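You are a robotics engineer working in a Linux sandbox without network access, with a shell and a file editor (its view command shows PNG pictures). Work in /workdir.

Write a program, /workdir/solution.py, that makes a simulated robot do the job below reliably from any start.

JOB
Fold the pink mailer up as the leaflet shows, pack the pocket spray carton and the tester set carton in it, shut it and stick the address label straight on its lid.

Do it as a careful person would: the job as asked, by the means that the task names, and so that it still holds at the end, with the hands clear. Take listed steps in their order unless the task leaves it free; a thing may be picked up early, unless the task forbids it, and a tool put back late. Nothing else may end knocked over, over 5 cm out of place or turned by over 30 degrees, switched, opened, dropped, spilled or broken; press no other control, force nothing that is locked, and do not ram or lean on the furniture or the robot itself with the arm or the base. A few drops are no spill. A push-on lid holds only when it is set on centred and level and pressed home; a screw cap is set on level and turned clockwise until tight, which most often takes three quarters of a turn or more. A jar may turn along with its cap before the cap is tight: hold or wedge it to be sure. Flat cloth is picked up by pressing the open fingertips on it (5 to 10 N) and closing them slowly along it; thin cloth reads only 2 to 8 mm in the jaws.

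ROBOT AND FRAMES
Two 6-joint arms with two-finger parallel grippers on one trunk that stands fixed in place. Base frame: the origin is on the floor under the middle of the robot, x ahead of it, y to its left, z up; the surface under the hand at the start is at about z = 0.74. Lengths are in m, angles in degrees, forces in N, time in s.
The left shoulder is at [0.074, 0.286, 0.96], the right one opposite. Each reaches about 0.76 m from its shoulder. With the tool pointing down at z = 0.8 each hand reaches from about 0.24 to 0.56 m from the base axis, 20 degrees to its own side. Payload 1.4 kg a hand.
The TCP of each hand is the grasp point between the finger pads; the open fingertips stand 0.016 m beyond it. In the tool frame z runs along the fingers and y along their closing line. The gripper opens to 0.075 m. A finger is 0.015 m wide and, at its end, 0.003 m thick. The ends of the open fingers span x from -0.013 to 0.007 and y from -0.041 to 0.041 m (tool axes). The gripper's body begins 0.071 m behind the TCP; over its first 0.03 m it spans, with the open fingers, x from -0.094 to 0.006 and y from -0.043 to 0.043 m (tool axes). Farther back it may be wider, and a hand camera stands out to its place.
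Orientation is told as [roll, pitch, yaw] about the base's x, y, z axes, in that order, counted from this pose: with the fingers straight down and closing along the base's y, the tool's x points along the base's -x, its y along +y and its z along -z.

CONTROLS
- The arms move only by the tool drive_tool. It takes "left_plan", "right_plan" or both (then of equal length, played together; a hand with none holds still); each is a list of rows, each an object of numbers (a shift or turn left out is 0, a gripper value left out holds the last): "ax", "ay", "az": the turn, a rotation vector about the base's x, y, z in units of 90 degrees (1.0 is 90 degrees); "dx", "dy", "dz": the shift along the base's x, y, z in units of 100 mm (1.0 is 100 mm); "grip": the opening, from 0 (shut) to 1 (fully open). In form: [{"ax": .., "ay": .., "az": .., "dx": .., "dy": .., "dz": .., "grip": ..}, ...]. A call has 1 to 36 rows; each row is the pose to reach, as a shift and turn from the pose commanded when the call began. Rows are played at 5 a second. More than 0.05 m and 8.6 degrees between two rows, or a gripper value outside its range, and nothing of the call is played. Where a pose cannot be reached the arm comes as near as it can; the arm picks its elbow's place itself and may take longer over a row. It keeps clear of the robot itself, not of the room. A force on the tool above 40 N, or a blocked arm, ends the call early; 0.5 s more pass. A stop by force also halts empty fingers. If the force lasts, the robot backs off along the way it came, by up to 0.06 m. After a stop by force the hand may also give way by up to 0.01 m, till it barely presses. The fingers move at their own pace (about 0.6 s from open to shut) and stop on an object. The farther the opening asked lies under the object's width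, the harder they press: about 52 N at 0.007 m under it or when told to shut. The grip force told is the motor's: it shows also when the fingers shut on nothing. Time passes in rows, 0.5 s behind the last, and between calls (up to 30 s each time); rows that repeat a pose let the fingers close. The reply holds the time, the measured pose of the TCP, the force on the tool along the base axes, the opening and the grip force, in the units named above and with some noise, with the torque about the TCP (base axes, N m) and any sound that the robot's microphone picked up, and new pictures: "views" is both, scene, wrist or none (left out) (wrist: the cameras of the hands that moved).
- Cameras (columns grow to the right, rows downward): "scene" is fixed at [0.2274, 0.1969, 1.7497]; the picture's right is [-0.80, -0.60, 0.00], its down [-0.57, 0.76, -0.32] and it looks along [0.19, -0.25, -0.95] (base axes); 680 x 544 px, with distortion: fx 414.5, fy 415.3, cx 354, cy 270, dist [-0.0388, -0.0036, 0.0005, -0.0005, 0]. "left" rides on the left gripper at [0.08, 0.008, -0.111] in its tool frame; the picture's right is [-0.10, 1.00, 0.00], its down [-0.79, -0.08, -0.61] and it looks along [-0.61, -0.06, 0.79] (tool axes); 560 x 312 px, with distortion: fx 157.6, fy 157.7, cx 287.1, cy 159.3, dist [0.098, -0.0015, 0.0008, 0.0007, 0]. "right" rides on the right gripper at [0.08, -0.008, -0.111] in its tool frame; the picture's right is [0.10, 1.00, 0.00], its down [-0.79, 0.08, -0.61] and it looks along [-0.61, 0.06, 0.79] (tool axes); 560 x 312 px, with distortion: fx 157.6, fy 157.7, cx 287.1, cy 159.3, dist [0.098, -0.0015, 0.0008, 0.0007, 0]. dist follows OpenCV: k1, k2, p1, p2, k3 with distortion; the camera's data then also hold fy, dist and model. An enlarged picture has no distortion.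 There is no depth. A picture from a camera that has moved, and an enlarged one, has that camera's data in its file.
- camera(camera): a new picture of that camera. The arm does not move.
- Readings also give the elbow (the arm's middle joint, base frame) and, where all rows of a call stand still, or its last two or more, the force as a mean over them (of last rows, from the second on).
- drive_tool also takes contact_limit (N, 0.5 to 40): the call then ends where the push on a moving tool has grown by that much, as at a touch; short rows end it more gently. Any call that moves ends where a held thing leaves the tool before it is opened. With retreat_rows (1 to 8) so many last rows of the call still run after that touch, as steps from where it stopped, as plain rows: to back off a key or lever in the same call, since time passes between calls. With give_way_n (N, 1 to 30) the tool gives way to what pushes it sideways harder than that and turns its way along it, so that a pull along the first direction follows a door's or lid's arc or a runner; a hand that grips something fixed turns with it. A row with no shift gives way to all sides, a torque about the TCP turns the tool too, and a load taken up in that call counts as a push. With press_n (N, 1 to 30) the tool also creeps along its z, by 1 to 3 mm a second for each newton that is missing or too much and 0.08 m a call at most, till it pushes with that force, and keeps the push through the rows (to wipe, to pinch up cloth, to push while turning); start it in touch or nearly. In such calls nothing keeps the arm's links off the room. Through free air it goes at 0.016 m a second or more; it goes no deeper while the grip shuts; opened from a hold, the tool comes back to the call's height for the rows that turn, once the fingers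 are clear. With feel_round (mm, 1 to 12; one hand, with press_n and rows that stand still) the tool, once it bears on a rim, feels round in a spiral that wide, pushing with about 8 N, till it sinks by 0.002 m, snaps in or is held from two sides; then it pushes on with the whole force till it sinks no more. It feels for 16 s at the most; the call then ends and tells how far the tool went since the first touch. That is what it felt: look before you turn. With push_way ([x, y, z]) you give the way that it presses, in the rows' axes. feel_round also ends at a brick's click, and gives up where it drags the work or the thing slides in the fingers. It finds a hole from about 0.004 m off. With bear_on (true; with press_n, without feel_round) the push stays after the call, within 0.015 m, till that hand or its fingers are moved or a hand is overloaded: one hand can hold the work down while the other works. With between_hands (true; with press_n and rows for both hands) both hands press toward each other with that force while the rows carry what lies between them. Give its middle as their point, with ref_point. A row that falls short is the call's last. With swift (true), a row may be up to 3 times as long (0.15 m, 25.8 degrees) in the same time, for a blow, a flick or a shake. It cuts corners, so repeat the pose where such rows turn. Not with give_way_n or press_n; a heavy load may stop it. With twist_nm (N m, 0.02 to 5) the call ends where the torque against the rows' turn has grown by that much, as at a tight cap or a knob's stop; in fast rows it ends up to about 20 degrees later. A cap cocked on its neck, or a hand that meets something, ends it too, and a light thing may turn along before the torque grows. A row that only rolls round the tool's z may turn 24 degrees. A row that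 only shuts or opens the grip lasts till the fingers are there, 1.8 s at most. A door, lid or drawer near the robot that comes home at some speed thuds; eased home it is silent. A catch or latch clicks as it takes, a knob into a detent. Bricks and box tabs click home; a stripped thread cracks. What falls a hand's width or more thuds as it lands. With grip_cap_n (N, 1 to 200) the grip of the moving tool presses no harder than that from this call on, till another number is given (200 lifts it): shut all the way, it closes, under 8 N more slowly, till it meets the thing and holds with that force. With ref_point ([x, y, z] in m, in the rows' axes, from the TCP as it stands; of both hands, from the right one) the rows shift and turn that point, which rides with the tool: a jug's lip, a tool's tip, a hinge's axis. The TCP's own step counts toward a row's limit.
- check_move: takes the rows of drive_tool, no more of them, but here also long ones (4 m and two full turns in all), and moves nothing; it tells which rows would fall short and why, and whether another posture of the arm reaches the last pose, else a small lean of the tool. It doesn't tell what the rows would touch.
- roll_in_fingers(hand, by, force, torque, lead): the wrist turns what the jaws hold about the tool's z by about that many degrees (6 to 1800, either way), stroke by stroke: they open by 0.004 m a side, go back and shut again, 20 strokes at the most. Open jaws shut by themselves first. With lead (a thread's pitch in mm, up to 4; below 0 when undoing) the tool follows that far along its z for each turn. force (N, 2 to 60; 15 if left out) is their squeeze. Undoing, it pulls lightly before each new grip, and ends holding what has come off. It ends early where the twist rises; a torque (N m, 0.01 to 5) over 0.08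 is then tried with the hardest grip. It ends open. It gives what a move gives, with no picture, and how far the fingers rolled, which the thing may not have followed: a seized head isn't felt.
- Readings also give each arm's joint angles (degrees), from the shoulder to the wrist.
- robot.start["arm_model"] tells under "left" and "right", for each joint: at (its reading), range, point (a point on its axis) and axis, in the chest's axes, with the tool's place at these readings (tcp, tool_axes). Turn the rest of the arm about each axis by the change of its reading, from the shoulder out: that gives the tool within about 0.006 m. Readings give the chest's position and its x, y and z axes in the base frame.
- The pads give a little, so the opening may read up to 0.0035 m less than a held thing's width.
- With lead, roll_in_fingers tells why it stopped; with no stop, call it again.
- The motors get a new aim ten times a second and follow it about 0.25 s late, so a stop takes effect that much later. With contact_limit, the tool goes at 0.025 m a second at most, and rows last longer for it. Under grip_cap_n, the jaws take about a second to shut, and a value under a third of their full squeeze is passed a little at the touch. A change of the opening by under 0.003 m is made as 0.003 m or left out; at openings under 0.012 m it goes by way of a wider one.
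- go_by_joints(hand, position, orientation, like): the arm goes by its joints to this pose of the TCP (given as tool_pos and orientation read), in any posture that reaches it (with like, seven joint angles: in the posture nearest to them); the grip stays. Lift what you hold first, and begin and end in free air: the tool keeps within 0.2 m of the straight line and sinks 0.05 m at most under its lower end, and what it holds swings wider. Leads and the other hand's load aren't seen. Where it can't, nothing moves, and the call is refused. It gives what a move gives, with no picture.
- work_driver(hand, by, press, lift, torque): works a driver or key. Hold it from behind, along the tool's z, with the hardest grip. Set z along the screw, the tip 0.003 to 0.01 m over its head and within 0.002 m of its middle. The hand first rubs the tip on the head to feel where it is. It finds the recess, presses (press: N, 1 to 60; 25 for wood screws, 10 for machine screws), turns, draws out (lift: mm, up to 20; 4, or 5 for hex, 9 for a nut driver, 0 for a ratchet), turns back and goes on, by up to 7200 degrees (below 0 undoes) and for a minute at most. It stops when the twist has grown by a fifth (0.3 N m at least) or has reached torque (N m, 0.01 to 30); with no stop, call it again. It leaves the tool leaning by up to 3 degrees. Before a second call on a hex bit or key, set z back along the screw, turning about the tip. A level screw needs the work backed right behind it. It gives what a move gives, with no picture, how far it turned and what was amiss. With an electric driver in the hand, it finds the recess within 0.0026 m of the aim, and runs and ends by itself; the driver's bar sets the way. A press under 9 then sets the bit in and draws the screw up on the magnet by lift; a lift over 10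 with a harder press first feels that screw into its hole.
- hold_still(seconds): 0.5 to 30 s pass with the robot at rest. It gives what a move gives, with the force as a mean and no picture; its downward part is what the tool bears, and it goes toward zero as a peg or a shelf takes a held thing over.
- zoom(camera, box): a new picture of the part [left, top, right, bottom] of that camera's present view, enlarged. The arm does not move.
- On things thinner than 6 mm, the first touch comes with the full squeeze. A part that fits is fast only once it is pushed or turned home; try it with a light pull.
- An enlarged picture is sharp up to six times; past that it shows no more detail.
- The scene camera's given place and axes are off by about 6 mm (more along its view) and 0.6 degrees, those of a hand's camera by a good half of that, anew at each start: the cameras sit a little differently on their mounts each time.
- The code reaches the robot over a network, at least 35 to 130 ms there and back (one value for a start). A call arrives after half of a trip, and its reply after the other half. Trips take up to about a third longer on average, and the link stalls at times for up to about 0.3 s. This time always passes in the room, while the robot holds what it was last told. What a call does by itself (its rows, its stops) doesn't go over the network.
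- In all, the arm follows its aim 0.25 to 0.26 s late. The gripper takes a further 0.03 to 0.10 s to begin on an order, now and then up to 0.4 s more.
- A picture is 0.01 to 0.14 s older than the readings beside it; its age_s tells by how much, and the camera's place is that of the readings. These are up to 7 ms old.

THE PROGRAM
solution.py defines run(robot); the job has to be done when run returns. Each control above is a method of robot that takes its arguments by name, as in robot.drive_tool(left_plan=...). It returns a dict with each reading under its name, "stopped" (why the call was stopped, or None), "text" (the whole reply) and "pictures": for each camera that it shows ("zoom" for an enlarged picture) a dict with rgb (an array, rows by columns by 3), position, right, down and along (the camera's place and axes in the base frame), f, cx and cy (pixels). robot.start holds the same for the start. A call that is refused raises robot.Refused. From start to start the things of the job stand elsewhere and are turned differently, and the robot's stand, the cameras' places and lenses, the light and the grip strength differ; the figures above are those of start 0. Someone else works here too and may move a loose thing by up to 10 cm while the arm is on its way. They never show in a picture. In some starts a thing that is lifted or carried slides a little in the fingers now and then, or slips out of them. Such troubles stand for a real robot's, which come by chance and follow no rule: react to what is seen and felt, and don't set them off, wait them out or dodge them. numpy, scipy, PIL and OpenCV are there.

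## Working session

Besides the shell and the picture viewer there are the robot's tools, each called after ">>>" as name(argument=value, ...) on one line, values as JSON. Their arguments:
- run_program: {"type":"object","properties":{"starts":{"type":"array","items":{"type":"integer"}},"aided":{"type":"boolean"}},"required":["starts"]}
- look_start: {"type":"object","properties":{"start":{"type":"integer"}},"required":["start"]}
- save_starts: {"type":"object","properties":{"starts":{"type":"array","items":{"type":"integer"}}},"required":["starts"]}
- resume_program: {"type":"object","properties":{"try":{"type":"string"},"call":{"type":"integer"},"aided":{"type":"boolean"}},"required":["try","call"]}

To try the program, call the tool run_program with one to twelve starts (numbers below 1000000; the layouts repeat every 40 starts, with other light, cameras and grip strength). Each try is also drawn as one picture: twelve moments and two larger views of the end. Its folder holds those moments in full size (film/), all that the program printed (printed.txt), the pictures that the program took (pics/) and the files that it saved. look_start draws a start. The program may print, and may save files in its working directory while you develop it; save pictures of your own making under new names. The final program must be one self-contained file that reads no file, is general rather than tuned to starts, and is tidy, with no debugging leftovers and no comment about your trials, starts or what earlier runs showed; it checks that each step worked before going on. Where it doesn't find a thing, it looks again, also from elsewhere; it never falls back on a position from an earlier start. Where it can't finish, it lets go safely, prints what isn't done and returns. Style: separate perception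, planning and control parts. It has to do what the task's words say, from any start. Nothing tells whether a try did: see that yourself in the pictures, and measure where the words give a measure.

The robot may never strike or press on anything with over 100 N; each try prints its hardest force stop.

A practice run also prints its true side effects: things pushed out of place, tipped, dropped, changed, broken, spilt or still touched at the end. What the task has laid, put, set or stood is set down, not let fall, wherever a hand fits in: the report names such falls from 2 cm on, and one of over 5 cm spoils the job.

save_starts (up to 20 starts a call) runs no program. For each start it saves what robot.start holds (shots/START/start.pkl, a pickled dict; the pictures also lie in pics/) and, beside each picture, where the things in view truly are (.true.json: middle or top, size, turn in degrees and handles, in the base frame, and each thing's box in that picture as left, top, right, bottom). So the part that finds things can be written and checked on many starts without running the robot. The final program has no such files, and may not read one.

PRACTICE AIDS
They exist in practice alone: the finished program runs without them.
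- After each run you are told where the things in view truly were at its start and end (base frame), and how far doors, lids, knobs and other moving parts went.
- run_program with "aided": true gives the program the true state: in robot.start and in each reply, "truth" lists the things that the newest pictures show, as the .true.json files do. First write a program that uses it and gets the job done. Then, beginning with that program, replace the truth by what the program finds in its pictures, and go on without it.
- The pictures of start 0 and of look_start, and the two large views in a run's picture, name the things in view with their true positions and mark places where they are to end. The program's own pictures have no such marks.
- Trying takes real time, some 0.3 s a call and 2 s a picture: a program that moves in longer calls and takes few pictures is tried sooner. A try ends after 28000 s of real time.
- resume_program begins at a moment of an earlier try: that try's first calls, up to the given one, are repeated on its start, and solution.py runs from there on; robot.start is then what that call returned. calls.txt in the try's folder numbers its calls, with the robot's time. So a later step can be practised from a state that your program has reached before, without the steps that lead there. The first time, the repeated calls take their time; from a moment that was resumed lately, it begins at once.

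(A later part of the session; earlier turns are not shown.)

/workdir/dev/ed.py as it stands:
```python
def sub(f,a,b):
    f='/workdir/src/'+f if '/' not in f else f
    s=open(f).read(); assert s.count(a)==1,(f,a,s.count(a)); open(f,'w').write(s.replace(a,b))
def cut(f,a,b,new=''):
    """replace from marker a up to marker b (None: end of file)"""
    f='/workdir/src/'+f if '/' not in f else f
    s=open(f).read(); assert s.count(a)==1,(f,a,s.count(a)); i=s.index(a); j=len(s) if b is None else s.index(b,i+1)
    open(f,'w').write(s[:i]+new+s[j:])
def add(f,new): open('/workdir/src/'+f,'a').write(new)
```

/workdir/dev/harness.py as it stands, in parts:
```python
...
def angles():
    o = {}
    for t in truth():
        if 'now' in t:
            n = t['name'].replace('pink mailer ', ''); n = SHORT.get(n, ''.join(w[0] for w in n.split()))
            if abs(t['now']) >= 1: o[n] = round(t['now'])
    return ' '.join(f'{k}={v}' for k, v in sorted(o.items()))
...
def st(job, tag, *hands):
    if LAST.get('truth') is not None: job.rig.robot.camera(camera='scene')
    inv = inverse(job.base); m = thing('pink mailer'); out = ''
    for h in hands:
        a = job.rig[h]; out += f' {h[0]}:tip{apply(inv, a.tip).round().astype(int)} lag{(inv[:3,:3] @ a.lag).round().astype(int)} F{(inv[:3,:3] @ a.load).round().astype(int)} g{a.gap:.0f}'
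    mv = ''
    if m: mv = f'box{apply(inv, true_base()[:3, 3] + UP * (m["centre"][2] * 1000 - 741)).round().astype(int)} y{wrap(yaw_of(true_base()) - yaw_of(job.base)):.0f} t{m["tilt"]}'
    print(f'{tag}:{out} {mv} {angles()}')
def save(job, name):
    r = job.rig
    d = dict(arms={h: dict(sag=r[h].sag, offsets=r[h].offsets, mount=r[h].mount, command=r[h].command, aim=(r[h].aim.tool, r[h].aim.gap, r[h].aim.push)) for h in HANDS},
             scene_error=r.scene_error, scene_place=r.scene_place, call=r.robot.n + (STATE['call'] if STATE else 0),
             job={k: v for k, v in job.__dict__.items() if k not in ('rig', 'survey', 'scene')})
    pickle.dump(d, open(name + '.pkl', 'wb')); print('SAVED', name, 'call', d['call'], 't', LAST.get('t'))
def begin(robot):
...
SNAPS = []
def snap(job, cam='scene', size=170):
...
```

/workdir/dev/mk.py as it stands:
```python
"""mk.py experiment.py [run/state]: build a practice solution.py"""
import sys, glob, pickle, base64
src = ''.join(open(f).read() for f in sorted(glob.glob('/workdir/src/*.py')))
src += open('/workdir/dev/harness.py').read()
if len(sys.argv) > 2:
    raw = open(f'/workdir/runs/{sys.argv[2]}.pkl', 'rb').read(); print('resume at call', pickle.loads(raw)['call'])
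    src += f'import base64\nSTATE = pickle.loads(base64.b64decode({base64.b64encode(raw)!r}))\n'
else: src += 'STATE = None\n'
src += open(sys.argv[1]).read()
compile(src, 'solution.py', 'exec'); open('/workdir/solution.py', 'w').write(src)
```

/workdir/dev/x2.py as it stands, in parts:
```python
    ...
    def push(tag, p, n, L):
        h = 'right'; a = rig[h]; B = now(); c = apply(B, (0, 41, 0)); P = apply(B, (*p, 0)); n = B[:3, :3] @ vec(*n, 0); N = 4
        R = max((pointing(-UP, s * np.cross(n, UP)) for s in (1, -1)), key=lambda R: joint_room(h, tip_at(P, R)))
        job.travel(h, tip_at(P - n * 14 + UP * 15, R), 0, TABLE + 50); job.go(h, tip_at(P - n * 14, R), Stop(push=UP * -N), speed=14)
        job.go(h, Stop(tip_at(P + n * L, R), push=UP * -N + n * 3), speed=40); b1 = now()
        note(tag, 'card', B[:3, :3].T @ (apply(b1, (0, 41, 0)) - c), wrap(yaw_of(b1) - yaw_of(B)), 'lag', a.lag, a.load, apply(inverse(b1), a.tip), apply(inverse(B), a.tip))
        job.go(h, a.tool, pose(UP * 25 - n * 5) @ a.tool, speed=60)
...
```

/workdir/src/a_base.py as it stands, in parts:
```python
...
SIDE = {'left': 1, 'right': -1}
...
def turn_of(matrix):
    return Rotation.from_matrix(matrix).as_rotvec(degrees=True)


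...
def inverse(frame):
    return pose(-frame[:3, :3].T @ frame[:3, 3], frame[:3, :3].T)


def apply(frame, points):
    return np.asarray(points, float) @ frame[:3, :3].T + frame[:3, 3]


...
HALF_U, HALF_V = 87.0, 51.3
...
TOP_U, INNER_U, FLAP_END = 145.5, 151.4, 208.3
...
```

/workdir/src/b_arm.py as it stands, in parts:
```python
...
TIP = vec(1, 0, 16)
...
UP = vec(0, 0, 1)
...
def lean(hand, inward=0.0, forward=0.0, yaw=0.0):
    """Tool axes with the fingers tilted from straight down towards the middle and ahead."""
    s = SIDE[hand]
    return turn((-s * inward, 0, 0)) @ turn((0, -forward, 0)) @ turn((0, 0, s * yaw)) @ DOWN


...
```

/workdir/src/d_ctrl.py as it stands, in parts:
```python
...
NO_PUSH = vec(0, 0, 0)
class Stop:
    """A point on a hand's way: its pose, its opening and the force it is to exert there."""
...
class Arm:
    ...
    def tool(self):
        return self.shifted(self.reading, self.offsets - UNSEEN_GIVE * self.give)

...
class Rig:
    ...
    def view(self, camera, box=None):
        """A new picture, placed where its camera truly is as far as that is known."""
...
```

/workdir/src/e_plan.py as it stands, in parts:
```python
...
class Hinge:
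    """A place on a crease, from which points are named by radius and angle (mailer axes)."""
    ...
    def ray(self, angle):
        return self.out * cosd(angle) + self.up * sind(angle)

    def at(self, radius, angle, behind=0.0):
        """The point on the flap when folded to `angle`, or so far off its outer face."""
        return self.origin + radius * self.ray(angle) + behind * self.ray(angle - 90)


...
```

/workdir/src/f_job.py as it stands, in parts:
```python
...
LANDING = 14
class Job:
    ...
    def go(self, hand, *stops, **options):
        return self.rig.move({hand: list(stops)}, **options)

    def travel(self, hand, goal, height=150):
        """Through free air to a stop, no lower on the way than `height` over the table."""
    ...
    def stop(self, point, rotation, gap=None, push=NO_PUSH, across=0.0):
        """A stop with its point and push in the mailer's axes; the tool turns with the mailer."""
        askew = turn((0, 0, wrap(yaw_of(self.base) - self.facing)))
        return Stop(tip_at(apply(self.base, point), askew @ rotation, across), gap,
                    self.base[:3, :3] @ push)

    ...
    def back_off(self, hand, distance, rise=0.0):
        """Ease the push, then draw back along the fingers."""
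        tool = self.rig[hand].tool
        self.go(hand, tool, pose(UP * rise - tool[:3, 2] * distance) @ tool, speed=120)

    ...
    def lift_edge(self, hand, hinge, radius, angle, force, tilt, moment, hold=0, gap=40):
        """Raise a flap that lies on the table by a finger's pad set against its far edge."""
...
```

```bash
cd /workdir && cat > /tmp/e.py <<'E'
exec(open('/workdir/dev/ed.py').read())
add('f_job.py','''
    def roll_side_wall(self, hand):
        mark = '-' if hand == 'left' else '+'
        s = SIDE[hand]
        length = FLAP_END - HALF_U
        self.lift_edge(hand, Hinge('outer' + mark, -26), length, 32, 4.5, 6, 110, 1)
        hinge = Hinge('outer' + mark, -8)

        def tip(radius, angle, inward, forward, behind=4, moment=90):
            return self.stop(hinge.at(radius, angle, behind), lean(hand, inward, forward), 0,
                             hinge.ray(angle + 90) * moment / radius)

        self.go(hand, tip(150, 12, 40, 0, 0, 0), tip(132, 2, 40, 0, 0, 0))
        self.go(hand, tip(112, 3, 40, 0, 0, 0), tip(104, 16, 45, 5), tip(95, 35, 50, 15), tip(70, 55, 55, 25), tip(45, 70, 55, 28), tip(45, 92, 50, 28, moment=150), speed=70)
        st(self, 'outer up', hand)

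        def inner(inside, height, inward, gap, push=(0, 0)):
            """The inner finger's tip, so far inside the side crease and over the table."""
            point = hinge.origin - hinge.out * inside + UP * height
            return self.stop(point, lean(hand, inward, 28), gap, UP * push[1] - hinge.out * push[0], -s * gap / 2)

        self.go(hand, inner(-4, 92, 45, 0, (2, 0)), inner(12, 94, 45, 0, (2.5, -0.5)), speed=70)
        st(self, 'top', hand)
        self.go(hand, inner(28, 86, 35, 30, (2, -1.5)), inner(38, 66, 22, 54, (1, -2.5)), speed=50)
        st(self, 'level', hand); snap(self)
        self.go(hand, inner(36, 48, 15, 48, (0, -2.5)), inner(30, 32, 8, 38, (0, -2)), inner(24, 20, 0, 29, (0, -1)), speed=40)
        st(self, 'down', hand); snap(self)
        self.rig.heard = ''
        self.go(hand, inner(15, 18, 0, 19), inner(7, 18, 0, 8), Stop(gap=0), Stop(gap=0), Stop(gap=0), speed=20)
        st(self, 'shut', hand); snap(self, hand)
        self.go(hand, Stop(gap=24), Stop(gap=24), Stop(gap=24))
        st(self, 'open', hand)
        self.back_off(hand, 70)
        st(self, 'off', hand); snap(self)
''')
E
python3 /tmp/e.py; cat > dev/x5.py <<'E'
def run(robot):
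    job = begin(robot); rig = job.rig
    job.roll_side_wall('left')
    save(job, 'left')
E
python3 dev/mk.py dev/x5.py 039_start11/ears
```

```text
resume at call 152
```

>>> resume_program(try="039_start11", call=152, aided=true)

```text
start 11: the program ran to its end; ended at 436 s after 28 calls; force stops 0; side effects: order box is still touched; picture: runs/040_start11/film.png
truly, at the start (base frame, m): pink mailer middle [0.407, -0.054, 0.741], turned 8.0 degrees; pocket spray carton middle [0.256, 0.326, 0.749], turned 38.0 degrees; pink mailer inside top [0.406, -0.05, 0.742], turned 8.0 degrees; tester set carton middle [0.409, 0.368, 0.748], turned -105.0 degrees; address label middle [0.333, -0.275, 0.815], turned -90.0 degrees; pink mailer left front ear middle [0.313, -0.148, 0.741], turned to -0.0 degrees (shut 90.0, open 0.0); pink mailer left outer wall middle [0.292, -0.071, 0.741], turned to -0.0 degrees (shut 90.0, open 0.0); pink mailer left wall top middle [0.26, -0.076, 0.741], turned to -0.0 degrees (shut 90.0, open 0.0); label feeder middle [0.376, -0.275, 0.777], turned -90.0 degrees; pink mailer left inner wall middle [0.229, -0.08, 0.741], turned to -0.0 degrees (shut 90.0, open 0.0); pink mailer front wall middle [0.419, -0.133, 0.741], turned to -0.0 degrees (shut 90.0, open 0.0); pink mailer left back ear middle [0.29, 0.009, 0.741], turned to 0.0 degrees (shut 90.0, open 0.0); pink mailer left lid wing middle [0.286, 0.09, 0.741], turned to 0.0 degrees (shut 90.0, open 0.0); pink mailer tuck flap middle [0.373, 0.179, 0.741], turned to -0.0 degrees (shut 90.0, open 0.0); pink mailer lid middle [0.384, 0.104, 0.741], turned to -0.0 degrees (shut 90.0, open 0.0); pink mailer back wall middle [0.395, 0.026, 0.741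], turned to -0.0 degrees (shut 90.0, open 0.0)
truly, at the end (base frame, m): pink mailer middle [0.421, 0.023, 0.741], turned -88.0 degrees; pocket spray carton middle [0.256, 0.326, 0.749], turned 38.0 degrees; tester set carton middle [0.409, 0.368, 0.748], turned -105.0 degrees; pink mailer left front ear middle [0.382, 0.106, 0.774], turned to 90.6 degrees (shut 90.0, open 0.0); pink mailer front wall middle [0.363, 0.021, 0.769], turned to 76.1 degrees (shut 90.0, open 0.0); pink mailer right front ear middle [0.367, -0.086, 0.768], turned to -0.9 degrees (shut 90.0, open 0.0); pink mailer right outer wall middle [0.426, -0.093, 0.741], turned to 0.1 degrees (shut 90.0, open 0.0); pink mailer back wall middle [0.484, 0.025, 0.768], turned to 67.9 degrees (shut 90.0, open 0.0); pink mailer right back ear middle [0.487, -0.081, 0.767], turned to -0.9 degrees (shut 90.0, open 0.0); pink mailer left back ear middle [0.459, 0.11, 0.775], turned to 85.8 degrees (shut 90.0, open 0.0); pink mailer right wall top middle [0.427, -0.126, 0.741], turned to -0.0 degrees (shut 90.0, open 0.0); pink mailer left outer wall middle [0.417, 0.139, 0.742], turned to 0.5 degrees (shut 90.0, open 0.0); pink mailer left wall top middle [0.416, 0.171, 0.742], turned to -0.5 degrees (shut 90.0, open 0.0); pink mailer right inner wall middle [0.428, -0.157, 0.741], turned to -0.0 degrees (shut 90.0, open 0.0); pink mailer left inner wall middle [0.415, 0.203, 0.742], turned to -0.5 degrees (shut 90.0, open 0.0); pink mailer left lid wing middle [0.51, 0.125, 0.842], turned to 0.4 degrees (shut 90.0, open 0.0)
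truly, parts that move: pink mailer left front ear turns from 90 (shut) to 0 (open) degrees: -0 at the start, -1 to 153.1 on the way, 90.6 at the end; pink mailer left outer wall turns from 90 (shut) to 0 (open) degrees: -0 at the start, -0 to 0.6 on the way, 0.5 at the end; pink mailer left wall top turns from 90 (shut) to 0 (open) degrees: -0 at the start, -0.6 to -0 on the way, -0.5 at the end; pink mailer left inner wall turns from 90 (shut) to 0 (open) degrees: -0 at the start, -0.6 to -0 on the way, -0.5 at the end; pink mailer front wall turns from 90 (shut) to 0 (open) degrees: -0 at the start, -0 to 90.2 on the way, 76.1 at the end; pink mailer left back ear turns from 90 (shut) to 0 (open) degrees: 0 at the start, -1 to 144.8 on the way, 85.8 at the end; pink mailer left lid wing turns from 90 (shut) to 0 (open) degrees: 0 at the start, 0 to 0.5 on the way, 0.4 at the end; pink mailer tuck flap turns from 90 (shut) to 0 (open) degrees: -0 at the start, -0 to 1.1 on the way, 1 at the end
lifted: l:tip[-150  -24   62] lag[-20  -2   6] F[0 0 3] g40 box[0 1 0] y0 t0 B=68 F=76 lbe=86 lfe=91 rbe=-1
let go: l:tip[-194  -28   40] lag[-1  2 -1] F[0 1 0] g40 box[0 1 0] y0 t0 B=68 F=76 lbe=86 lfe=91 rbe=-1
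outer up: l:tip[-79 -14  48] lag[-10   6  -2] F[-1  0  1] g0 box[0 1 0] y0 t0 B=68 F=76 lbe=86 lfe=100
top: l:tip[-68 -15  92] lag[-7  7  3] F[0 0 2] g0 box[0 1 0] y0 t0 B=68 F=76 lbe=86 lfe=91
level: l:tip[-76 -18  48] lag[ 2 10  9] F[0 0 0] g54 box[0 1 0] y0 t0 B=68 F=76 lbe=86 lfe=91
down: l:tip[-80 -11  17] lag[3 3 4] F[0 0 0] g29 box[0 1 0] y0 t0 B=68 F=76 lbe=86 lfe=91
shut: l:tip[-85  -9  16] lag[1 1 3] F[0 0 1] g2 box[0 0 0] y0 t0 B=68 F=76 lbe=86 lfe=91
open: l:tip[-85  -9  16] lag[1 1 3] F[0 0 1] g24 box[0 0 0] y0 t0 B=68 F=76 lbe=86 lfe=91
off: l:tip[-84 -41  76] lag[-1 -2  2] F[-1 -1  1] g24 box[0 0 0] y0 t0 B=68 F=76 lbe=86 lfe=91
SAVED left call 180 t 435.2
```

```bash
cd /workdir && cat > dev/x6.py <<'E'
def ang(job):
    job.rig.robot.camera(camera='scene'); return ' '.join(a for a in angles().split() if a[:3] in ('low', 'lwt', 'liw'))
def lift(job, hand, hinge, radius, tilt, fwd, force, down, gap=40, pic=False):
    rig = job.rig; rotation = lean(hand, tilt, fwd)
    def pad(point, push=NO_PUSH): return job.stop(point, rotation, gap, push, SIDE[hand] * gap / 2)
    outside = hinge.at(radius + 11, 0) + UP * 0.5
    job.travel(hand, pad(outside + UP * 14), 15)
    job.go(hand, pad(outside), pad(outside, UP * -down), speed=LANDING)
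    def where(): return apply(inverse(job.base) @ rig[hand].tool, TIP + (0, SIDE[hand] * 20, 0))[::2]
    a = where()
    job.go(hand, pad(hinge.at(radius, 0), UP * -down - hinge.out * (force + down * 0.7)), speed=20)
    b = where(); F = (job.base[:3, :3].T @ rig[hand].load)[::2]; rot = turn_of(rig[hand].tool[:3, :3] @ rig[hand].aim.tool[:3, :3].T)
    if pic:
        v = rig.view(hand, (215, 115, 295, 175)); SNAPS.append(cv2.resize(v.rgb, (400, 300), interpolation=cv2.INTER_AREA)); cv2.imwrite('snaps.png', np.hstack(SNAPS)[..., ::-1])
    job.go(hand, *(pad(hinge.at(radius, a), min(0.9, a / 20) * hinge.ray(a + 90) - force * hinge.ray(a)) for a in (0, 4, 8)), speed=50)
    print((tilt, fwd, force, down), a, b, F, rot, where(), ang(job))
    job.go(hand, pad(hinge.at(radius + 3, 8)), pad(hinge.at(radius + 15, 8)), speed=80)
def run(robot):
    job = begin(robot); rig = job.rig
    H = Hinge('outer-', -26); L = FLAP_END - HALF_U
    for k, p in enumerate([(6, 0, 4.5, 3), (6, 0, 4.5, 6), (6, 0, 7, 3), (4, 0, 7, 6), (10, 0, 4.5, 3), (6, 4, 4.5, 3), (6, -4, 4.5, 3), (15, 0, 6, 4)]):
        lift(job, 'left', H, L, *p, pic=k in (0, 1, 4))
E
python3 dev/mk.py dev/x6.py 039_start11/ears
```

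```text
resume at call 152
```

>>> resume_program(try="039_start11", call=152, aided=true)

```text
start 11: the program ran to its end; ended at 469 s after 52 calls; force stops 0; side effects: order box is still touched; picture: runs/041_start11/film.png
truly, at the start (base frame, m): pink mailer middle [0.407, -0.054, 0.741], turned 8.0 degrees; pocket spray carton middle [0.256, 0.326, 0.749], turned 38.0 degrees; pink mailer inside top [0.406, -0.05, 0.742], turned 8.0 degrees; tester set carton middle [0.409, 0.368, 0.748], turned -105.0 degrees; address label middle [0.333, -0.275, 0.815], turned -90.0 degrees; pink mailer left front ear middle [0.313, -0.148, 0.741], turned to -0.0 degrees (shut 90.0, open 0.0); pink mailer left outer wall middle [0.292, -0.071, 0.741], turned to -0.0 degrees (shut 90.0, open 0.0); pink mailer left wall top middle [0.26, -0.076, 0.741], turned to -0.0 degrees (shut 90.0, open 0.0); label feeder middle [0.376, -0.275, 0.777], turned -90.0 degrees; pink mailer left inner wall middle [0.229, -0.08, 0.741], turned to -0.0 degrees (shut 90.0, open 0.0); pink mailer front wall middle [0.419, -0.133, 0.741], turned to -0.0 degrees (shut 90.0, open 0.0); pink mailer left back ear middle [0.29, 0.009, 0.741], turned to 0.0 degrees (shut 90.0, open 0.0); pink mailer left lid wing middle [0.286, 0.09, 0.741], turned to 0.0 degrees (shut 90.0, open 0.0); pink mailer tuck flap middle [0.373, 0.179, 0.741], turned to -0.0 degrees (shut 90.0, open 0.0); pink mailer lid middle [0.384, 0.104, 0.741], turned to -0.0 degrees (shut 90.0, open 0.0); pink mailer back wall middle [0.395, 0.026, 0.741], turned to -0.0 degrees (shut 90.0, open 0.0)
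truly, at the end (base frame, m): pink mailer middle [0.422, 0.022, 0.741], turned -88.0 degrees; pocket spray carton middle [0.256, 0.326, 0.749], turned 38.0 degrees; pink mailer inside top [0.426, 0.022, 0.742], turned -88.0 degrees; tester set carton middle [0.409, 0.368, 0.748], turned -105.0 degrees; pink mailer left inner wall middle [0.416, 0.201, 0.742], turned to 0.6 degrees (shut 90.0, open 0.0); pink mailer front wall middle [0.363, 0.02, 0.769], turned to 75.8 degrees (shut 90.0, open 0.0); pink mailer right front ear middle [0.367, -0.087, 0.768], turned to -0.9 degrees (shut 90.0, open 0.0); pink mailer left wall top middle [0.417, 0.17, 0.741], turned to 0.5 degrees (shut 90.0, open 0.0); pink mailer right outer wall middle [0.426, -0.095, 0.741], turned to 0.2 degrees (shut 90.0, open 0.0); pink mailer back wall middle [0.484, 0.024, 0.768], turned to 67.9 degrees (shut 90.0, open 0.0); pink mailer right back ear middle [0.487, -0.083, 0.767], turned to -0.9 degrees (shut 90.0, open 0.0); pink mailer left outer wall middle [0.418, 0.138, 0.741], turned to 0.0 degrees (shut 90.0, open 0.0); pink mailer right wall top middle [0.427, -0.127, 0.741], turned to -0.0 degrees (shut 90.0, open 0.0); pink mailer left front ear middle [0.383, 0.104, 0.774], turned to 90.9 degrees (shut 90.0, open 0.0); pink mailer right inner wall middle [0.428, -0.158, 0.742], turned to -0.0 degrees (shut 90.0, open 0.0); pink mailer left back ear middle [0.46, 0.109, 0.775], turned to 85.8 degrees (shut 90.0, open 0.0)
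truly, parts that move: pink mailer left front ear turns from 90 (shut) to 0 (open) degrees: -0 at the start, -0 to 91 on the way, 90.9 at the end; pink mailer left outer wall turns from 90 (shut) to 0 (open) degrees: -0 at the start, -0 to 3.9 on the way, 0 at the end; pink mailer left wall top turns from 90 (shut) to 0 (open) degrees: -0 at the start, -0.1 to 7.8 on the way, 0.5 at the end; pink mailer left inner wall turns from 90 (shut) to 0 (open) degrees: -0 at the start, -0 to 7.7 on the way, 0.6 at the end; pink mailer front wall turns from 90 (shut) to 0 (open) degrees: -0 at the start, -0 to 75.8 on the way, 75.8 at the end; pink mailer left back ear turns from 90 (shut) to 0 (open) degrees: 0 at the start, 0 to 85.9 on the way, 85.8 at the end; pink mailer left lid wing turns from 90 (shut) to 0 (open) degrees: 0 at the start, 0 to 0 on the way, 0 at the end; pink mailer tuck flap turns from 90 (shut) to 0 (open) degrees: -0 at the start, -0 to -0 on the way, -0 at the end
(6, 0, 4.5, 3) [-220.2   -0.3] [-207.4    0.3] [ 6.9 -3. ] [-1.   0.1 -0.3] [-206.7   12.7] liw=3 low=3 lwt=4
(6, 0, 4.5, 6) [-220.5    0.2] [-207.5    0.4] [ 8.8 -5.9] [-0.7 -0.1 -0. ] [-206.6   11.8] liw=4 low=3 lwt=4
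(6, 0, 7, 3) [-220.7   -0.1] [-206.8    0.2] [ 9.3 -3. ] [-1.1  0.2 -0. ] [-205.5   13.7] liw=7 low=2 lwt=7
(4, 0, 7, 6) [-218.8    0.2] [-206.9    0. ] [11.3 -5.8] [-1.1  0.1  0.2] [-205.    14.7] liw=8 lwt=8
(10, 0, 4.5, 3) [-220.1   -0.1] [-205.6    0.2] [ 6.5 -2.9] [-1.3 -0.3  0.1] [-204.3   17.2] liw=6 low=4 lwt=6
(6, 4, 4.5, 3) [-220.7   -0.3] [-206.4   -0. ] [ 6.5 -2.7] [-0.7 -0.2 -0.2] [-205.1   15.4] liw=4 low=3 lwt=5
(6, -4, 4.5, 3) [-220.5    0.5] [-205.8    0.6] [ 6.6 -3.1] [-1.2 -0.6  0.4] [-205.4   14.6] liw=3 low=4 lwt=4
(15, 0, 6, 4) [-222.5    0.3] [-205.3    0.7] [ 8.9 -4.3] [-1.5 -0.5  0.2] [-203.9   17.2] liw=6 low=2 lwt=6
```

```bash
cd /workdir; wc -l src/*.py dev/*.py; cat src/a_base.py src/b_arm.py
```

```text
  160 src/a_base.py
   91 src/b_arm.py
  326 src/c_see.py
  193 src/d_ctrl.py
   69 src/e_plan.py
  275 src/f_job.py
   25 dev/e1.py
   18 dev/e2.py
    9 dev/ed.py
    3 dev/env.py
   83 dev/harness.py
   97 dev/lib0.py
   10 dev/mk.py
   12 dev/mont.py
   33 dev/off.py
   20 dev/rect.py
   20 dev/x1.py
   32 dev/x2.py
   24 dev/x3.py
    5 dev/x4.py
    4 dev/x5.py
   22 dev/x6.py
 1531 total
"""Fold the pink mailer, pack both cartons, shut it and stick the label on its lid.

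All lengths inside the program are millimetres and all angles degrees.
Mailer axes: u to the right, v from the front wall towards the lid, w upwards.
"""
import cv2
import numpy as np
from scipy.spatial.transform import Rotation

# ============================================================== geometry

TABLE = 740.0
HANDS = ('left', 'right')
SIDE = {'left': 1, 'right': -1}
DOWN = np.diag([-1.0, 1.0, -1.0])


class Failure(Exception):
    """A step that could not be made to work."""


def vec(*parts):
    return np.array(parts, float)


def unit(v):
    v = np.asarray(v, float)
    return v / np.linalg.norm(v)


def sind(angle):
    return np.sin(np.radians(angle))


def cosd(angle):
    return np.cos(np.radians(angle))


def wrap(angle, period=360):
    return (angle + period / 2) % period - period / 2


def turn(rotvec):
    """Rotation matrix of a rotation vector given in degrees."""
    return cv2.Rodrigues(np.radians(np.asarray(rotvec, float)))[0]


def turn_of(matrix):
    return Rotation.from_matrix(matrix).as_rotvec(degrees=True)


def pose(position=(0, 0, 0), rotation=np.eye(3)):
    out = np.eye(4)
    out[:3, :3], out[:3, 3] = rotation, position
    return out


def about(point, rotvec):
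    """The rigid motion that turns about an axis through a point."""
    rotation = turn(rotvec)
    return pose(point - rotation @ point, rotation)


def flat_pose(x, y, yaw):
    return pose((x, y, TABLE), turn((0, 0, yaw)))


def yaw_of(frame):
    return np.degrees(np.arctan2(frame[1, 0], frame[0, 0]))


def inverse(frame):
    return pose(-frame[:3, :3].T @ frame[:3, 3], frame[:3, :3].T)


def apply(frame, points):
    return np.asarray(points, float) @ frame[:3, :3].T + frame[:3, 3]


def arc(centre, radius, first, last, count):
    return [(centre[0] + radius * cosd(a), centre[1] + radius * sind(a))
            for a in np.linspace(first, last, count)]


def along_edges(polygon, spacing):
    """Evenly spaced points on a polygon's edges, with the direction of their edge."""
    points, ways = [], []
    for a, b in zip(polygon, np.roll(polygon, -1, 0)):
        count = max(1, round(np.linalg.norm(b - a) / spacing))
        points += [a + (b - a) * (k + 0.5) / count for k in range(count)]
        ways += [unit(b - a)] * count
    return np.array(points), np.array(ways)


# ============================================================== the mailer's shape

CARD = 1.6
HALF_U, HALF_V = 87.0, 51.3
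WALL = 58.5
EAR_U, WING_U = 84.2, 77.2
TOP_U, INNER_U, FLAP_END = 145.5, 151.4, 208.3
LID_V, TUCK_V, TUCK_END = 109.7, 209.4, 262.5


class Panel:
    """One flat piece of the blank and the crease that joins it to its parent."""

    def __init__(self, parent, pivot, axis, outline):
        self.parent = parent
        self.pivot, self.axis = vec(*pivot, CARD / 2), vec(*axis, 0)
        self.outline = np.array([(u, v, CARD / 2) for u, v in outline])


def mailer_panels():
    """The panels by name; '+' marks those on the +u side and '-' those opposite."""
    def both_sides(half):
        return half + [(-u, v) for u, v in half[::-1]]

    panels = {
        'base': Panel(None, (0, 0), (0, 0), both_sides([(HALF_U, -HALF_V), (HALF_U, HALF_V)])),
        'front': Panel('base', (0, -HALF_V), (-1, 0), both_sides(
            arc((0, -LID_V), 11, 75, 0, 4) + [(85, -LID_V), (85, -HALF_V)])),
        'back': Panel('base', (0, HALF_V), (1, 0), both_sides([(85, HALF_V), (85, LID_V)])),
        'lid': Panel('back', (0, LID_V), (1, 0), both_sides([(78, LID_V), (78, TUCK_V)])),
        'tuck': Panel('lid', (0, TUCK_V), (1, 0), both_sides(
            [(73, TUCK_V)] + arc((53, TUCK_END - 20), 20, 0, 90, 5)))}
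    ear = [(EAR_U, 54), (127, 54), (131.3, 58), (131.3, 92), (106, 107), (EAR_U, 108.5)]
    wing = [(WING_U, 112.5), (86, 114), (92, 116.5), (102, 123.3), (113, 134.7), (122, 146.7),
            (127.3, 155.5), (127.3, 187), (WING_U, 204.5)]
    for mark, s in (('+', 1), ('-', -1)):
        def add(name, parent, outline):
            panels[name + mark] = Panel(parent, (s * outline[0][0], 0), (0, -s),
                                        [(s * u, v) for u, v in outline])

        def strip(u0, v0, u1, v1):
            return [(u0, -v0), (u1, -v1), (u1, v1), (u0, v0)]

        add('front ear', 'front', [(u, -v) for u, v in ear])
        add('back ear', 'back', ear)
        add('outer', 'base', strip(HALF_U, 52.5, TOP_U, 52.5))
        add('top', 'outer' + mark, strip(TOP_U, 48.7, INNER_U, 48.7))
        add('inner', 'top' + mark, strip(INNER_U, 48.3, FLAP_END, 45.5))
        add('wing', 'lid', wing)
    return panels


PANELS = mailer_panels()
CREASES = [name for name in PANELS if name != 'base']


def panel_frames(base, folds):
    """For each panel, the motion that takes it from the flat blank to its folded place."""
    frames = {'base': base}
    for name in CREASES:
        panel = PANELS[name]
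        angle = folds.get(name, 0)
        frames[name] = frames[panel.parent]
        if angle:
            frames[name] = frames[name] @ about(panel.pivot, panel.axis * angle)
    return frames


# ============================================================== the robot's shape

FULL_GAP = 75.0
TIP = vec(1, 0, 16)
WRIST = vec(-44, 0, -166)
SHOULDER = vec(60, 300, 960)
UPPER_ARM, FOREARM, WRIST_LINK, ELBOW_BEND = 264.0, 252.2, 74.0, 13.76
JOINT_RANGE = np.array([[-148, 173], [-88, 118], [2, 175], [-88, 88], [2, 178], [-118, 118]])
UP = vec(0, 0, 1)


def tool_pose(hand, joints):
    """Forward kinematics."""
    s = SIDE[hand]
    swing, lift, elbow, pitch, side, roll = joints
    out = vec(cosd(swing), -s * sind(swing), 0)
    fore, bend = lift + elbow - ELBOW_BEND, lift + elbow + pitch
    link = out * sind(bend) + UP * cosd(bend)
    wrist = (SHOULDER * (1, s, 1) + link * WRIST_LINK
             + out * (20 + UPPER_ARM * sind(lift) + FOREARM * sind(fore))
             + UP * (UPPER_ARM * cosd(lift) + FOREARM * cosd(fore)))
    z = link * sind(side) + s * cosd(side) * np.cross(UP, out)
    x = out * cosd(bend) - UP * sind(bend)
    x = x * cosd(roll) - s * sind(roll) * np.cross(z, x)
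    rotation = np.stack([x, np.cross(z, x), z], 1)
    return pose(wrist - rotation @ WRIST, rotation)


def joints_for(hand, tool):
    """Inverse kinematics; out of reach, it gives the stretched arm."""
    s = SIDE[hand]
    wrist = apply(tool, WRIST) - SHOULDER * (1, s, 1)
    out = unit(wrist * (1, 1, 0))
    z = tool[:3, 2]
    bend = np.degrees(np.arctan2(z @ out, z[2])) % 360
    far = wrist @ out - 20 - WRIST_LINK * sind(bend)
    high = wrist[2] - WRIST_LINK * cosd(bend)
    spread = (far ** 2 + high ** 2 - UPPER_ARM ** 2 - FOREARM ** 2) / (2 * UPPER_ARM * FOREARM)
    knee = np.arccos(np.clip(spread, -1, 1))
    lift = np.degrees(np.arctan2(far, high)
                      - np.arctan2(FOREARM * np.sin(knee), UPPER_ARM + FOREARM * np.cos(knee)))
    elbow = np.degrees(knee) + ELBOW_BEND
    x = out * cosd(bend) - UP * sind(bend)
    return vec(-s * np.degrees(np.arctan2(out[1], out[0])), lift, elbow, bend - lift - elbow,
               np.degrees(np.arccos(np.clip(s * z @ np.cross(UP, out), -1, 1))),
               -s * np.degrees(np.arctan2(tool[:3, 0] @ np.cross(z, x), tool[:3, 0] @ x)))


def joint_room(hand, tool):
    """Degrees left before the first joint meets its end, or the arm is stretched."""
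    joints = joints_for(hand, tool)
    return min((joints - JOINT_RANGE[:, 0]).min(), (JOINT_RANGE[:, 1] - joints).min(),
               joints[2] - ELBOW_BEND - 8)


def pointing(way, camera):
    """Tool axes with the fingers along `way` and the hand's camera on the side of `camera`."""
    z = unit(way)
    x = unit(np.asarray(camera, float) - z * (z @ camera))
    return np.stack([x, np.cross(z, x), z], 1)


def lean(hand, inward=0.0, forward=0.0, yaw=0.0):
    """Tool axes with the fingers tilted from straight down towards the middle and ahead."""
    s = SIDE[hand]
    return turn((-s * inward, 0, 0)) @ turn((0, -forward, 0)) @ turn((0, 0, s * yaw)) @ DOWN


def within_reach(hand, tool, room=8):
    """The pose, drawn towards the arm's own place as far as is needed to reach it."""
    way = unit((vec(300, SIDE[hand] * 280, 0) - tool[:3, 3]) * (1, 1, 0))
    options = [pose(way * shift) @ tool for shift in range(0, 300, 10)]
    return next((option for option in options if joint_room(hand, option) >= room), options[-1])


def tip_at(point, rotation, across=0.0):
    """The tool pose with the fingertips at a point, or the spot `across` from their middle."""
    return pose(point - rotation @ (TIP + (0, across, 0)), rotation)


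def tip_slopes(hand, joints):
    """How the fingertips move with each joint, in metres per radian."""
    here = apply(tool_pose(hand, joints), TIP)
    return np.stack([apply(tool_pose(hand, joints + step), TIP) - here
                     for step in np.eye(6) * 0.01], 1) / np.radians(0.01) / 1000


def within_range(joints, room=3):
    return np.clip(joints, JOINT_RANGE[:, 0] + room, JOINT_RANGE[:, 1] - room)
```

```bash
cd /workdir; cat src/d_ctrl.py src/e_plan.py
```

```text
# ============================================================== control

ROWS_PER_SECOND = 5
ROWS_PER_CALL = 36
JOINT_STIFFNESS = vec(80, 80, 80, 10, 10, 10)
JOINT_FRICTION = vec(0.3, 0.5, 0.35, 0.25, 0.15, 0.08)
UNSEEN_GIVE = 0.1
NO_PUSH = vec(0, 0, 0)


class Stop:
    """A point on a hand's way: its pose, its opening and the force it is to exert there."""

    def __init__(self, tool=None, gap=None, push=NO_PUSH):
        self.tool, self.gap, self.push = tool, gap, np.asarray(push, float)


class Arm:
    """One arm: what its motors read, what it was told, and how far both are from the truth."""

    def __init__(self, hand):
        self.hand = hand
        self.offsets = np.zeros(6)
        self.mount = np.zeros(6)
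        self.sag = np.zeros(6)
        self.reading = self.gap = self.command = self.aim = None

    def update(self, reply):
        hand = self.hand
        angles = Rotation.from_euler('xyz', reply[hand + '_orientation'], degrees=True)
        self.reading = pose(vec(*reply[hand + '_tool_pos']) * 1000, angles.as_matrix() @ DOWN)
        self.gap = reply[hand + '_finger_gap'] * 1000

    def relax(self):
        """Take the measured pose as the commanded one, as the robot does after a stop."""
        self.command = self.reading
        self.aim = Stop(self.tool, self.aim.gap if self.aim else min(self.gap, FULL_GAP))

    def recalibrate(self, offsets, mount):
        self.offsets, self.mount = offsets, mount
        self.aim = Stop(self.shifted(self.command, offsets - self.sag), self.aim.gap)

    def learn_sag(self, rate=0.6):
        """In free air, what the joints lag behind their aim is made up for from now on."""
        if joint_room(self.hand, self.reading) > 2:
            self.sag = np.clip(self.sag + rate * self.give, -2, 2)

    def shifted(self, tool, offsets):
        joints = joints_for(self.hand, tool)
        return tool_pose(self.hand, joints + offsets) @ inverse(tool_pose(self.hand, joints)) @ tool

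    @property
    def give(self):
        """How far the joints lie behind their command because of a load."""
        return joints_for(self.hand, self.command) - joints_for(self.hand, self.reading) - self.sag

    @property
    def tool(self):
        return self.shifted(self.reading, self.offsets - UNSEEN_GIVE * self.give)

    @property
    def tip(self):
        return apply(self.tool, TIP)

    @property
    def lag(self):
        """How far the fingertips are from where they were sent."""
        return apply(self.aim.tool, TIP) - self.tip

    @property
    def load(self):
        """The force that the fingertips exert, from how far the soft joints give way."""
        torques = JOINT_STIFFNESS * np.radians(self.give)
        slopes = tip_slopes(self.hand, joints_for(self.hand, self.reading)) / JOINT_FRICTION
        return np.linalg.lstsq(slopes.T, torques / JOINT_FRICTION, rcond=None)[0]

    def push_for(self, shift):
        """The added force that moves the fingertips by `shift` under an unchanged load."""
        slopes = tip_slopes(self.hand, joints_for(self.hand, self.reading))
        return np.linalg.solve(slopes / JOINT_STIFFNESS @ slopes.T, shift / 1000)

    def command_for(self, stop):
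        give = 0
        if stop.push.any():
            slopes = tip_slopes(self.hand, joints_for(self.hand, stop.tool))
            give = np.degrees(stop.push @ slopes / JOINT_STIFFNESS) * (1 + UNSEEN_GIVE)
        return self.shifted(stop.tool, give + self.sag - self.offsets)

    def rows(self, stops, speed, turn_speed):
        """The stops with others between them, one for each row."""
        here, rows = self.aim, []
        for stop in stops:
            stop = stop if isinstance(stop, Stop) else Stop(stop)
            there = Stop(here.tool if stop.tool is None else stop.tool,
                         here.gap if stop.gap is None else stop.gap, stop.push)
            start, end = apply(here.tool, TIP), apply(there.tool, TIP)
            swing = turn_of(there.tool[:3, :3] @ here.tool[:3, :3].T)
            first, last = self.command_for(here), self.command_for(there)
            count = int(np.ceil(max(
                ROWS_PER_SECOND * np.linalg.norm(end - start) / speed,
                ROWS_PER_SECOND * np.linalg.norm(swing) / turn_speed,
                np.linalg.norm(there.push - here.push) / 3,
                np.linalg.norm((last - first)[:3, 3]) / 42,
                np.linalg.norm(turn_of(last[:3, :3] @ first[:3, :3].T)) / 7.8, 1) - 0.01))
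            for part in np.arange(1, count + 1) / count:
                rows.append(Stop(
                    tip_at(start + (end - start) * part, turn(swing * part) @ here.tool[:3, :3]),
                    here.gap + (there.gap - here.gap) * part,
                    here.push + (there.push - here.push) * part))
            here = there
        return rows

    def plan(self, rows):
        """The rows as drive_tool takes them; the last one becomes the arm's aim."""
        keys = ('dx', 'dy', 'dz', 'ax', 'ay', 'az', 'grip')
        start, plan = self.command, []
        for self.aim in rows:
            self.command = self.command_for(self.aim)
            plan.append(dict(zip(keys, map(float, (
                *(self.command - start)[:3, 3] / 100,
                *turn_of(self.command[:3, :3] @ start[:3, :3].T) / 90,
                np.clip(self.aim.gap / FULL_GAP, 0, 1))))))
        return plan

    def swing_to(self, goal, height):
        """Stops that rise to a height, go over by the joints and come down on the goal."""
        ends = []
        for tool in (self.aim.tool, goal):
            raised = pose(UP * max(0, height - apply(tool, TIP)[2])) @ tool
            ends.append(within_range(joints_for(self.hand, raised), 6))
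        count = int(abs(ends[1] - ends[0]).max() / 14) + 2
        return [tool_pose(self.hand, joints) for joints in np.linspace(*ends, count)] + [goal]


class Rig:
    """Both arms and the cameras, in true millimetres."""

    def __init__(self, robot):
        self.robot = robot
        self.arms = {hand: Arm(hand) for hand in HANDS}
        self.scene_place = vec(*robot.start['pictures']['scene']['position']) * 1000
        self.scene_error = np.eye(4)
        self.heard = ''
        self.take(robot.start)
        for arm in self.arms.values():
            arm.relax()

    def __getitem__(self, hand):
        return self.arms[hand]

    def take(self, reply):
        for hand, arm in self.arms.items():
            if hand + '_tool_pos' in reply:
                arm.update(reply)
        self.heard += reply['text']
        return reply

    def move(self, ways, speed=180, turn_speed=38, **options):
        """Play each hand's stops (a bare pose will do for one); False if that was cut short."""
        rows = {hand: self[hand].rows(stops, speed, turn_speed) for hand, stops in ways.items()}
        count = max(map(len, rows.values()))
        for first in range(0, count, ROWS_PER_CALL):
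            last = min(count, first + ROWS_PER_CALL)
            part = {hand: [way[min(k, len(way) - 1)] for k in range(first, last)]
                    for hand, way in rows.items()}
            plans = {hand + '_plan': self[hand].plan(part[hand]) for hand in part}
            reply = self.take(self.robot.drive_tool(**plans, **options))
            short = [hand for hand in part if hand + ' hand out of reach' in reply['text']]
            for hand in (HANDS if reply['stopped'] else short):
                self[hand].relax()
            if short or reply['stopped']:
                return False
        return True

    def wait(self, seconds):
        self.take(self.robot.hold_still(seconds=seconds))

    def view(self, camera, box=None):
        """A new picture, placed where its camera truly is as far as that is known."""
        if box is None:
            picture = self.robot.camera(camera=camera)['pictures'][camera]
        else:
            picture = self.robot.zoom(camera=camera, box=[int(b) for b in box])['pictures']['zoom']
        view = View(picture)
        if camera == 'scene':
            view.frame = self.scene_error @ view.told
        else:
            arm = self[camera]
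            view.hand, view.reading, view.gap = camera, arm.reading, arm.gap
            view.frame = camera_place(view, arm.tool, arm.mount)
        return view


# ============================================================== planning

LID_LEFT, LID_AWAY = 0.0, -90.0


class Hinge:
    """A place on a crease, from which points are named by radius and angle (mailer axes)."""

    def __init__(self, name, station=0.0, folds=None):
        panel = PANELS[name]
        frame = panel_frames(np.eye(4), folds or {})[panel.parent]
        self.origin = apply(frame, panel.pivot + abs(panel.axis) * station)
        self.up = frame[:3, 2]
        self.out = frame[:3, :3] @ np.cross(UP, panel.axis)

    def ray(self, angle):
        return self.out * cosd(angle) + self.up * sind(angle)

    def at(self, radius, angle, behind=0.0):
        """The point on the flap when folded to `angle`, or so far off its outer face."""
        return self.origin + radius * self.ray(angle) + behind * self.ray(angle - 90)


BLANK_MIDDLE = vec(0, 41, 0)


def pressing_spots():
    """Spots well inside the flat blank."""
    grid = np.array([(u, v, CARD + 1) for u in range(-180, 181, 20) for v in range(-80, 241, 20)])
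    inside = np.any([[cv2.pointPolygonTest(panel.outline[:, :2].astype(np.float32), spot[:2], False) >= 0
                      for spot in grid] for panel in PANELS.values()], 0)
    inset = np.linalg.norm(grid[:, None] - RIM, axis=2).min(1)
    return grid[inside & (inset > 24)]


def pressing_tool(hand, point):
    """The tool pose for pressing on a point of the table; it tilts ahead to reach far ones."""
    far = np.linalg.norm((point - SHOULDER * (1, SIDE[hand], 1))[:2])
    return tip_at(point, lean(hand, 22, np.clip((far - 400) / 6, 0, 30)))


def between(start, goal, part, middle=BLANK_MIDDLE):
    """A pose of the mailer on the way between two others."""
    here, there = apply(start, middle), apply(goal, middle)
    return (pose((there - here) * part)
            @ about(here, UP * wrap(yaw_of(goal) - yaw_of(start)) * part) @ start)


def plan_drag(start, goal):
    """Two spots to press on, and as much of the way to the goal as both hands can follow."""
    spots = pressing_spots()
    path = [between(start, goal, part) for part in np.linspace(0, 1, 19)]
    places = np.array([apply(base, spots) for base in path])
    room = {hand: np.array([[min(joint_room(hand, pressing_tool(hand, point)), (point[0] - 250) / 4)
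                             for point in step] for step in places]) for hand in HANDS}
    apart = places[:, :, None, 1] - places[:, None, :, 1]
    ease = np.minimum(np.minimum(room['left'][:, :, None], room['right'][:, None, :]) - 6,
                      (apart - 90) / 4)
    ease = np.minimum.accumulate(ease, 0)
    span = np.linalg.norm(spots[:, None] - spots, axis=2)
    off_centre = np.linalg.norm((spots[:, None] + spots) / 2 - BLANK_MIDDLE, axis=2)
    steps = (ease > 0).sum(0) * (span > 150)
    score = steps + np.minimum(span, 260) / 30 - off_centre / 60 + np.clip(ease[-1], 0, 10) / 10
    left, right = np.unravel_index(np.where(steps > 1, score, -99).argmax(), score.shape)
    if steps[left, right] < 2:
        raise Failure('the blank lies out of reach')
    return {'left': spots[left], 'right': spots[right]}, path[:steps[left, right]]
```

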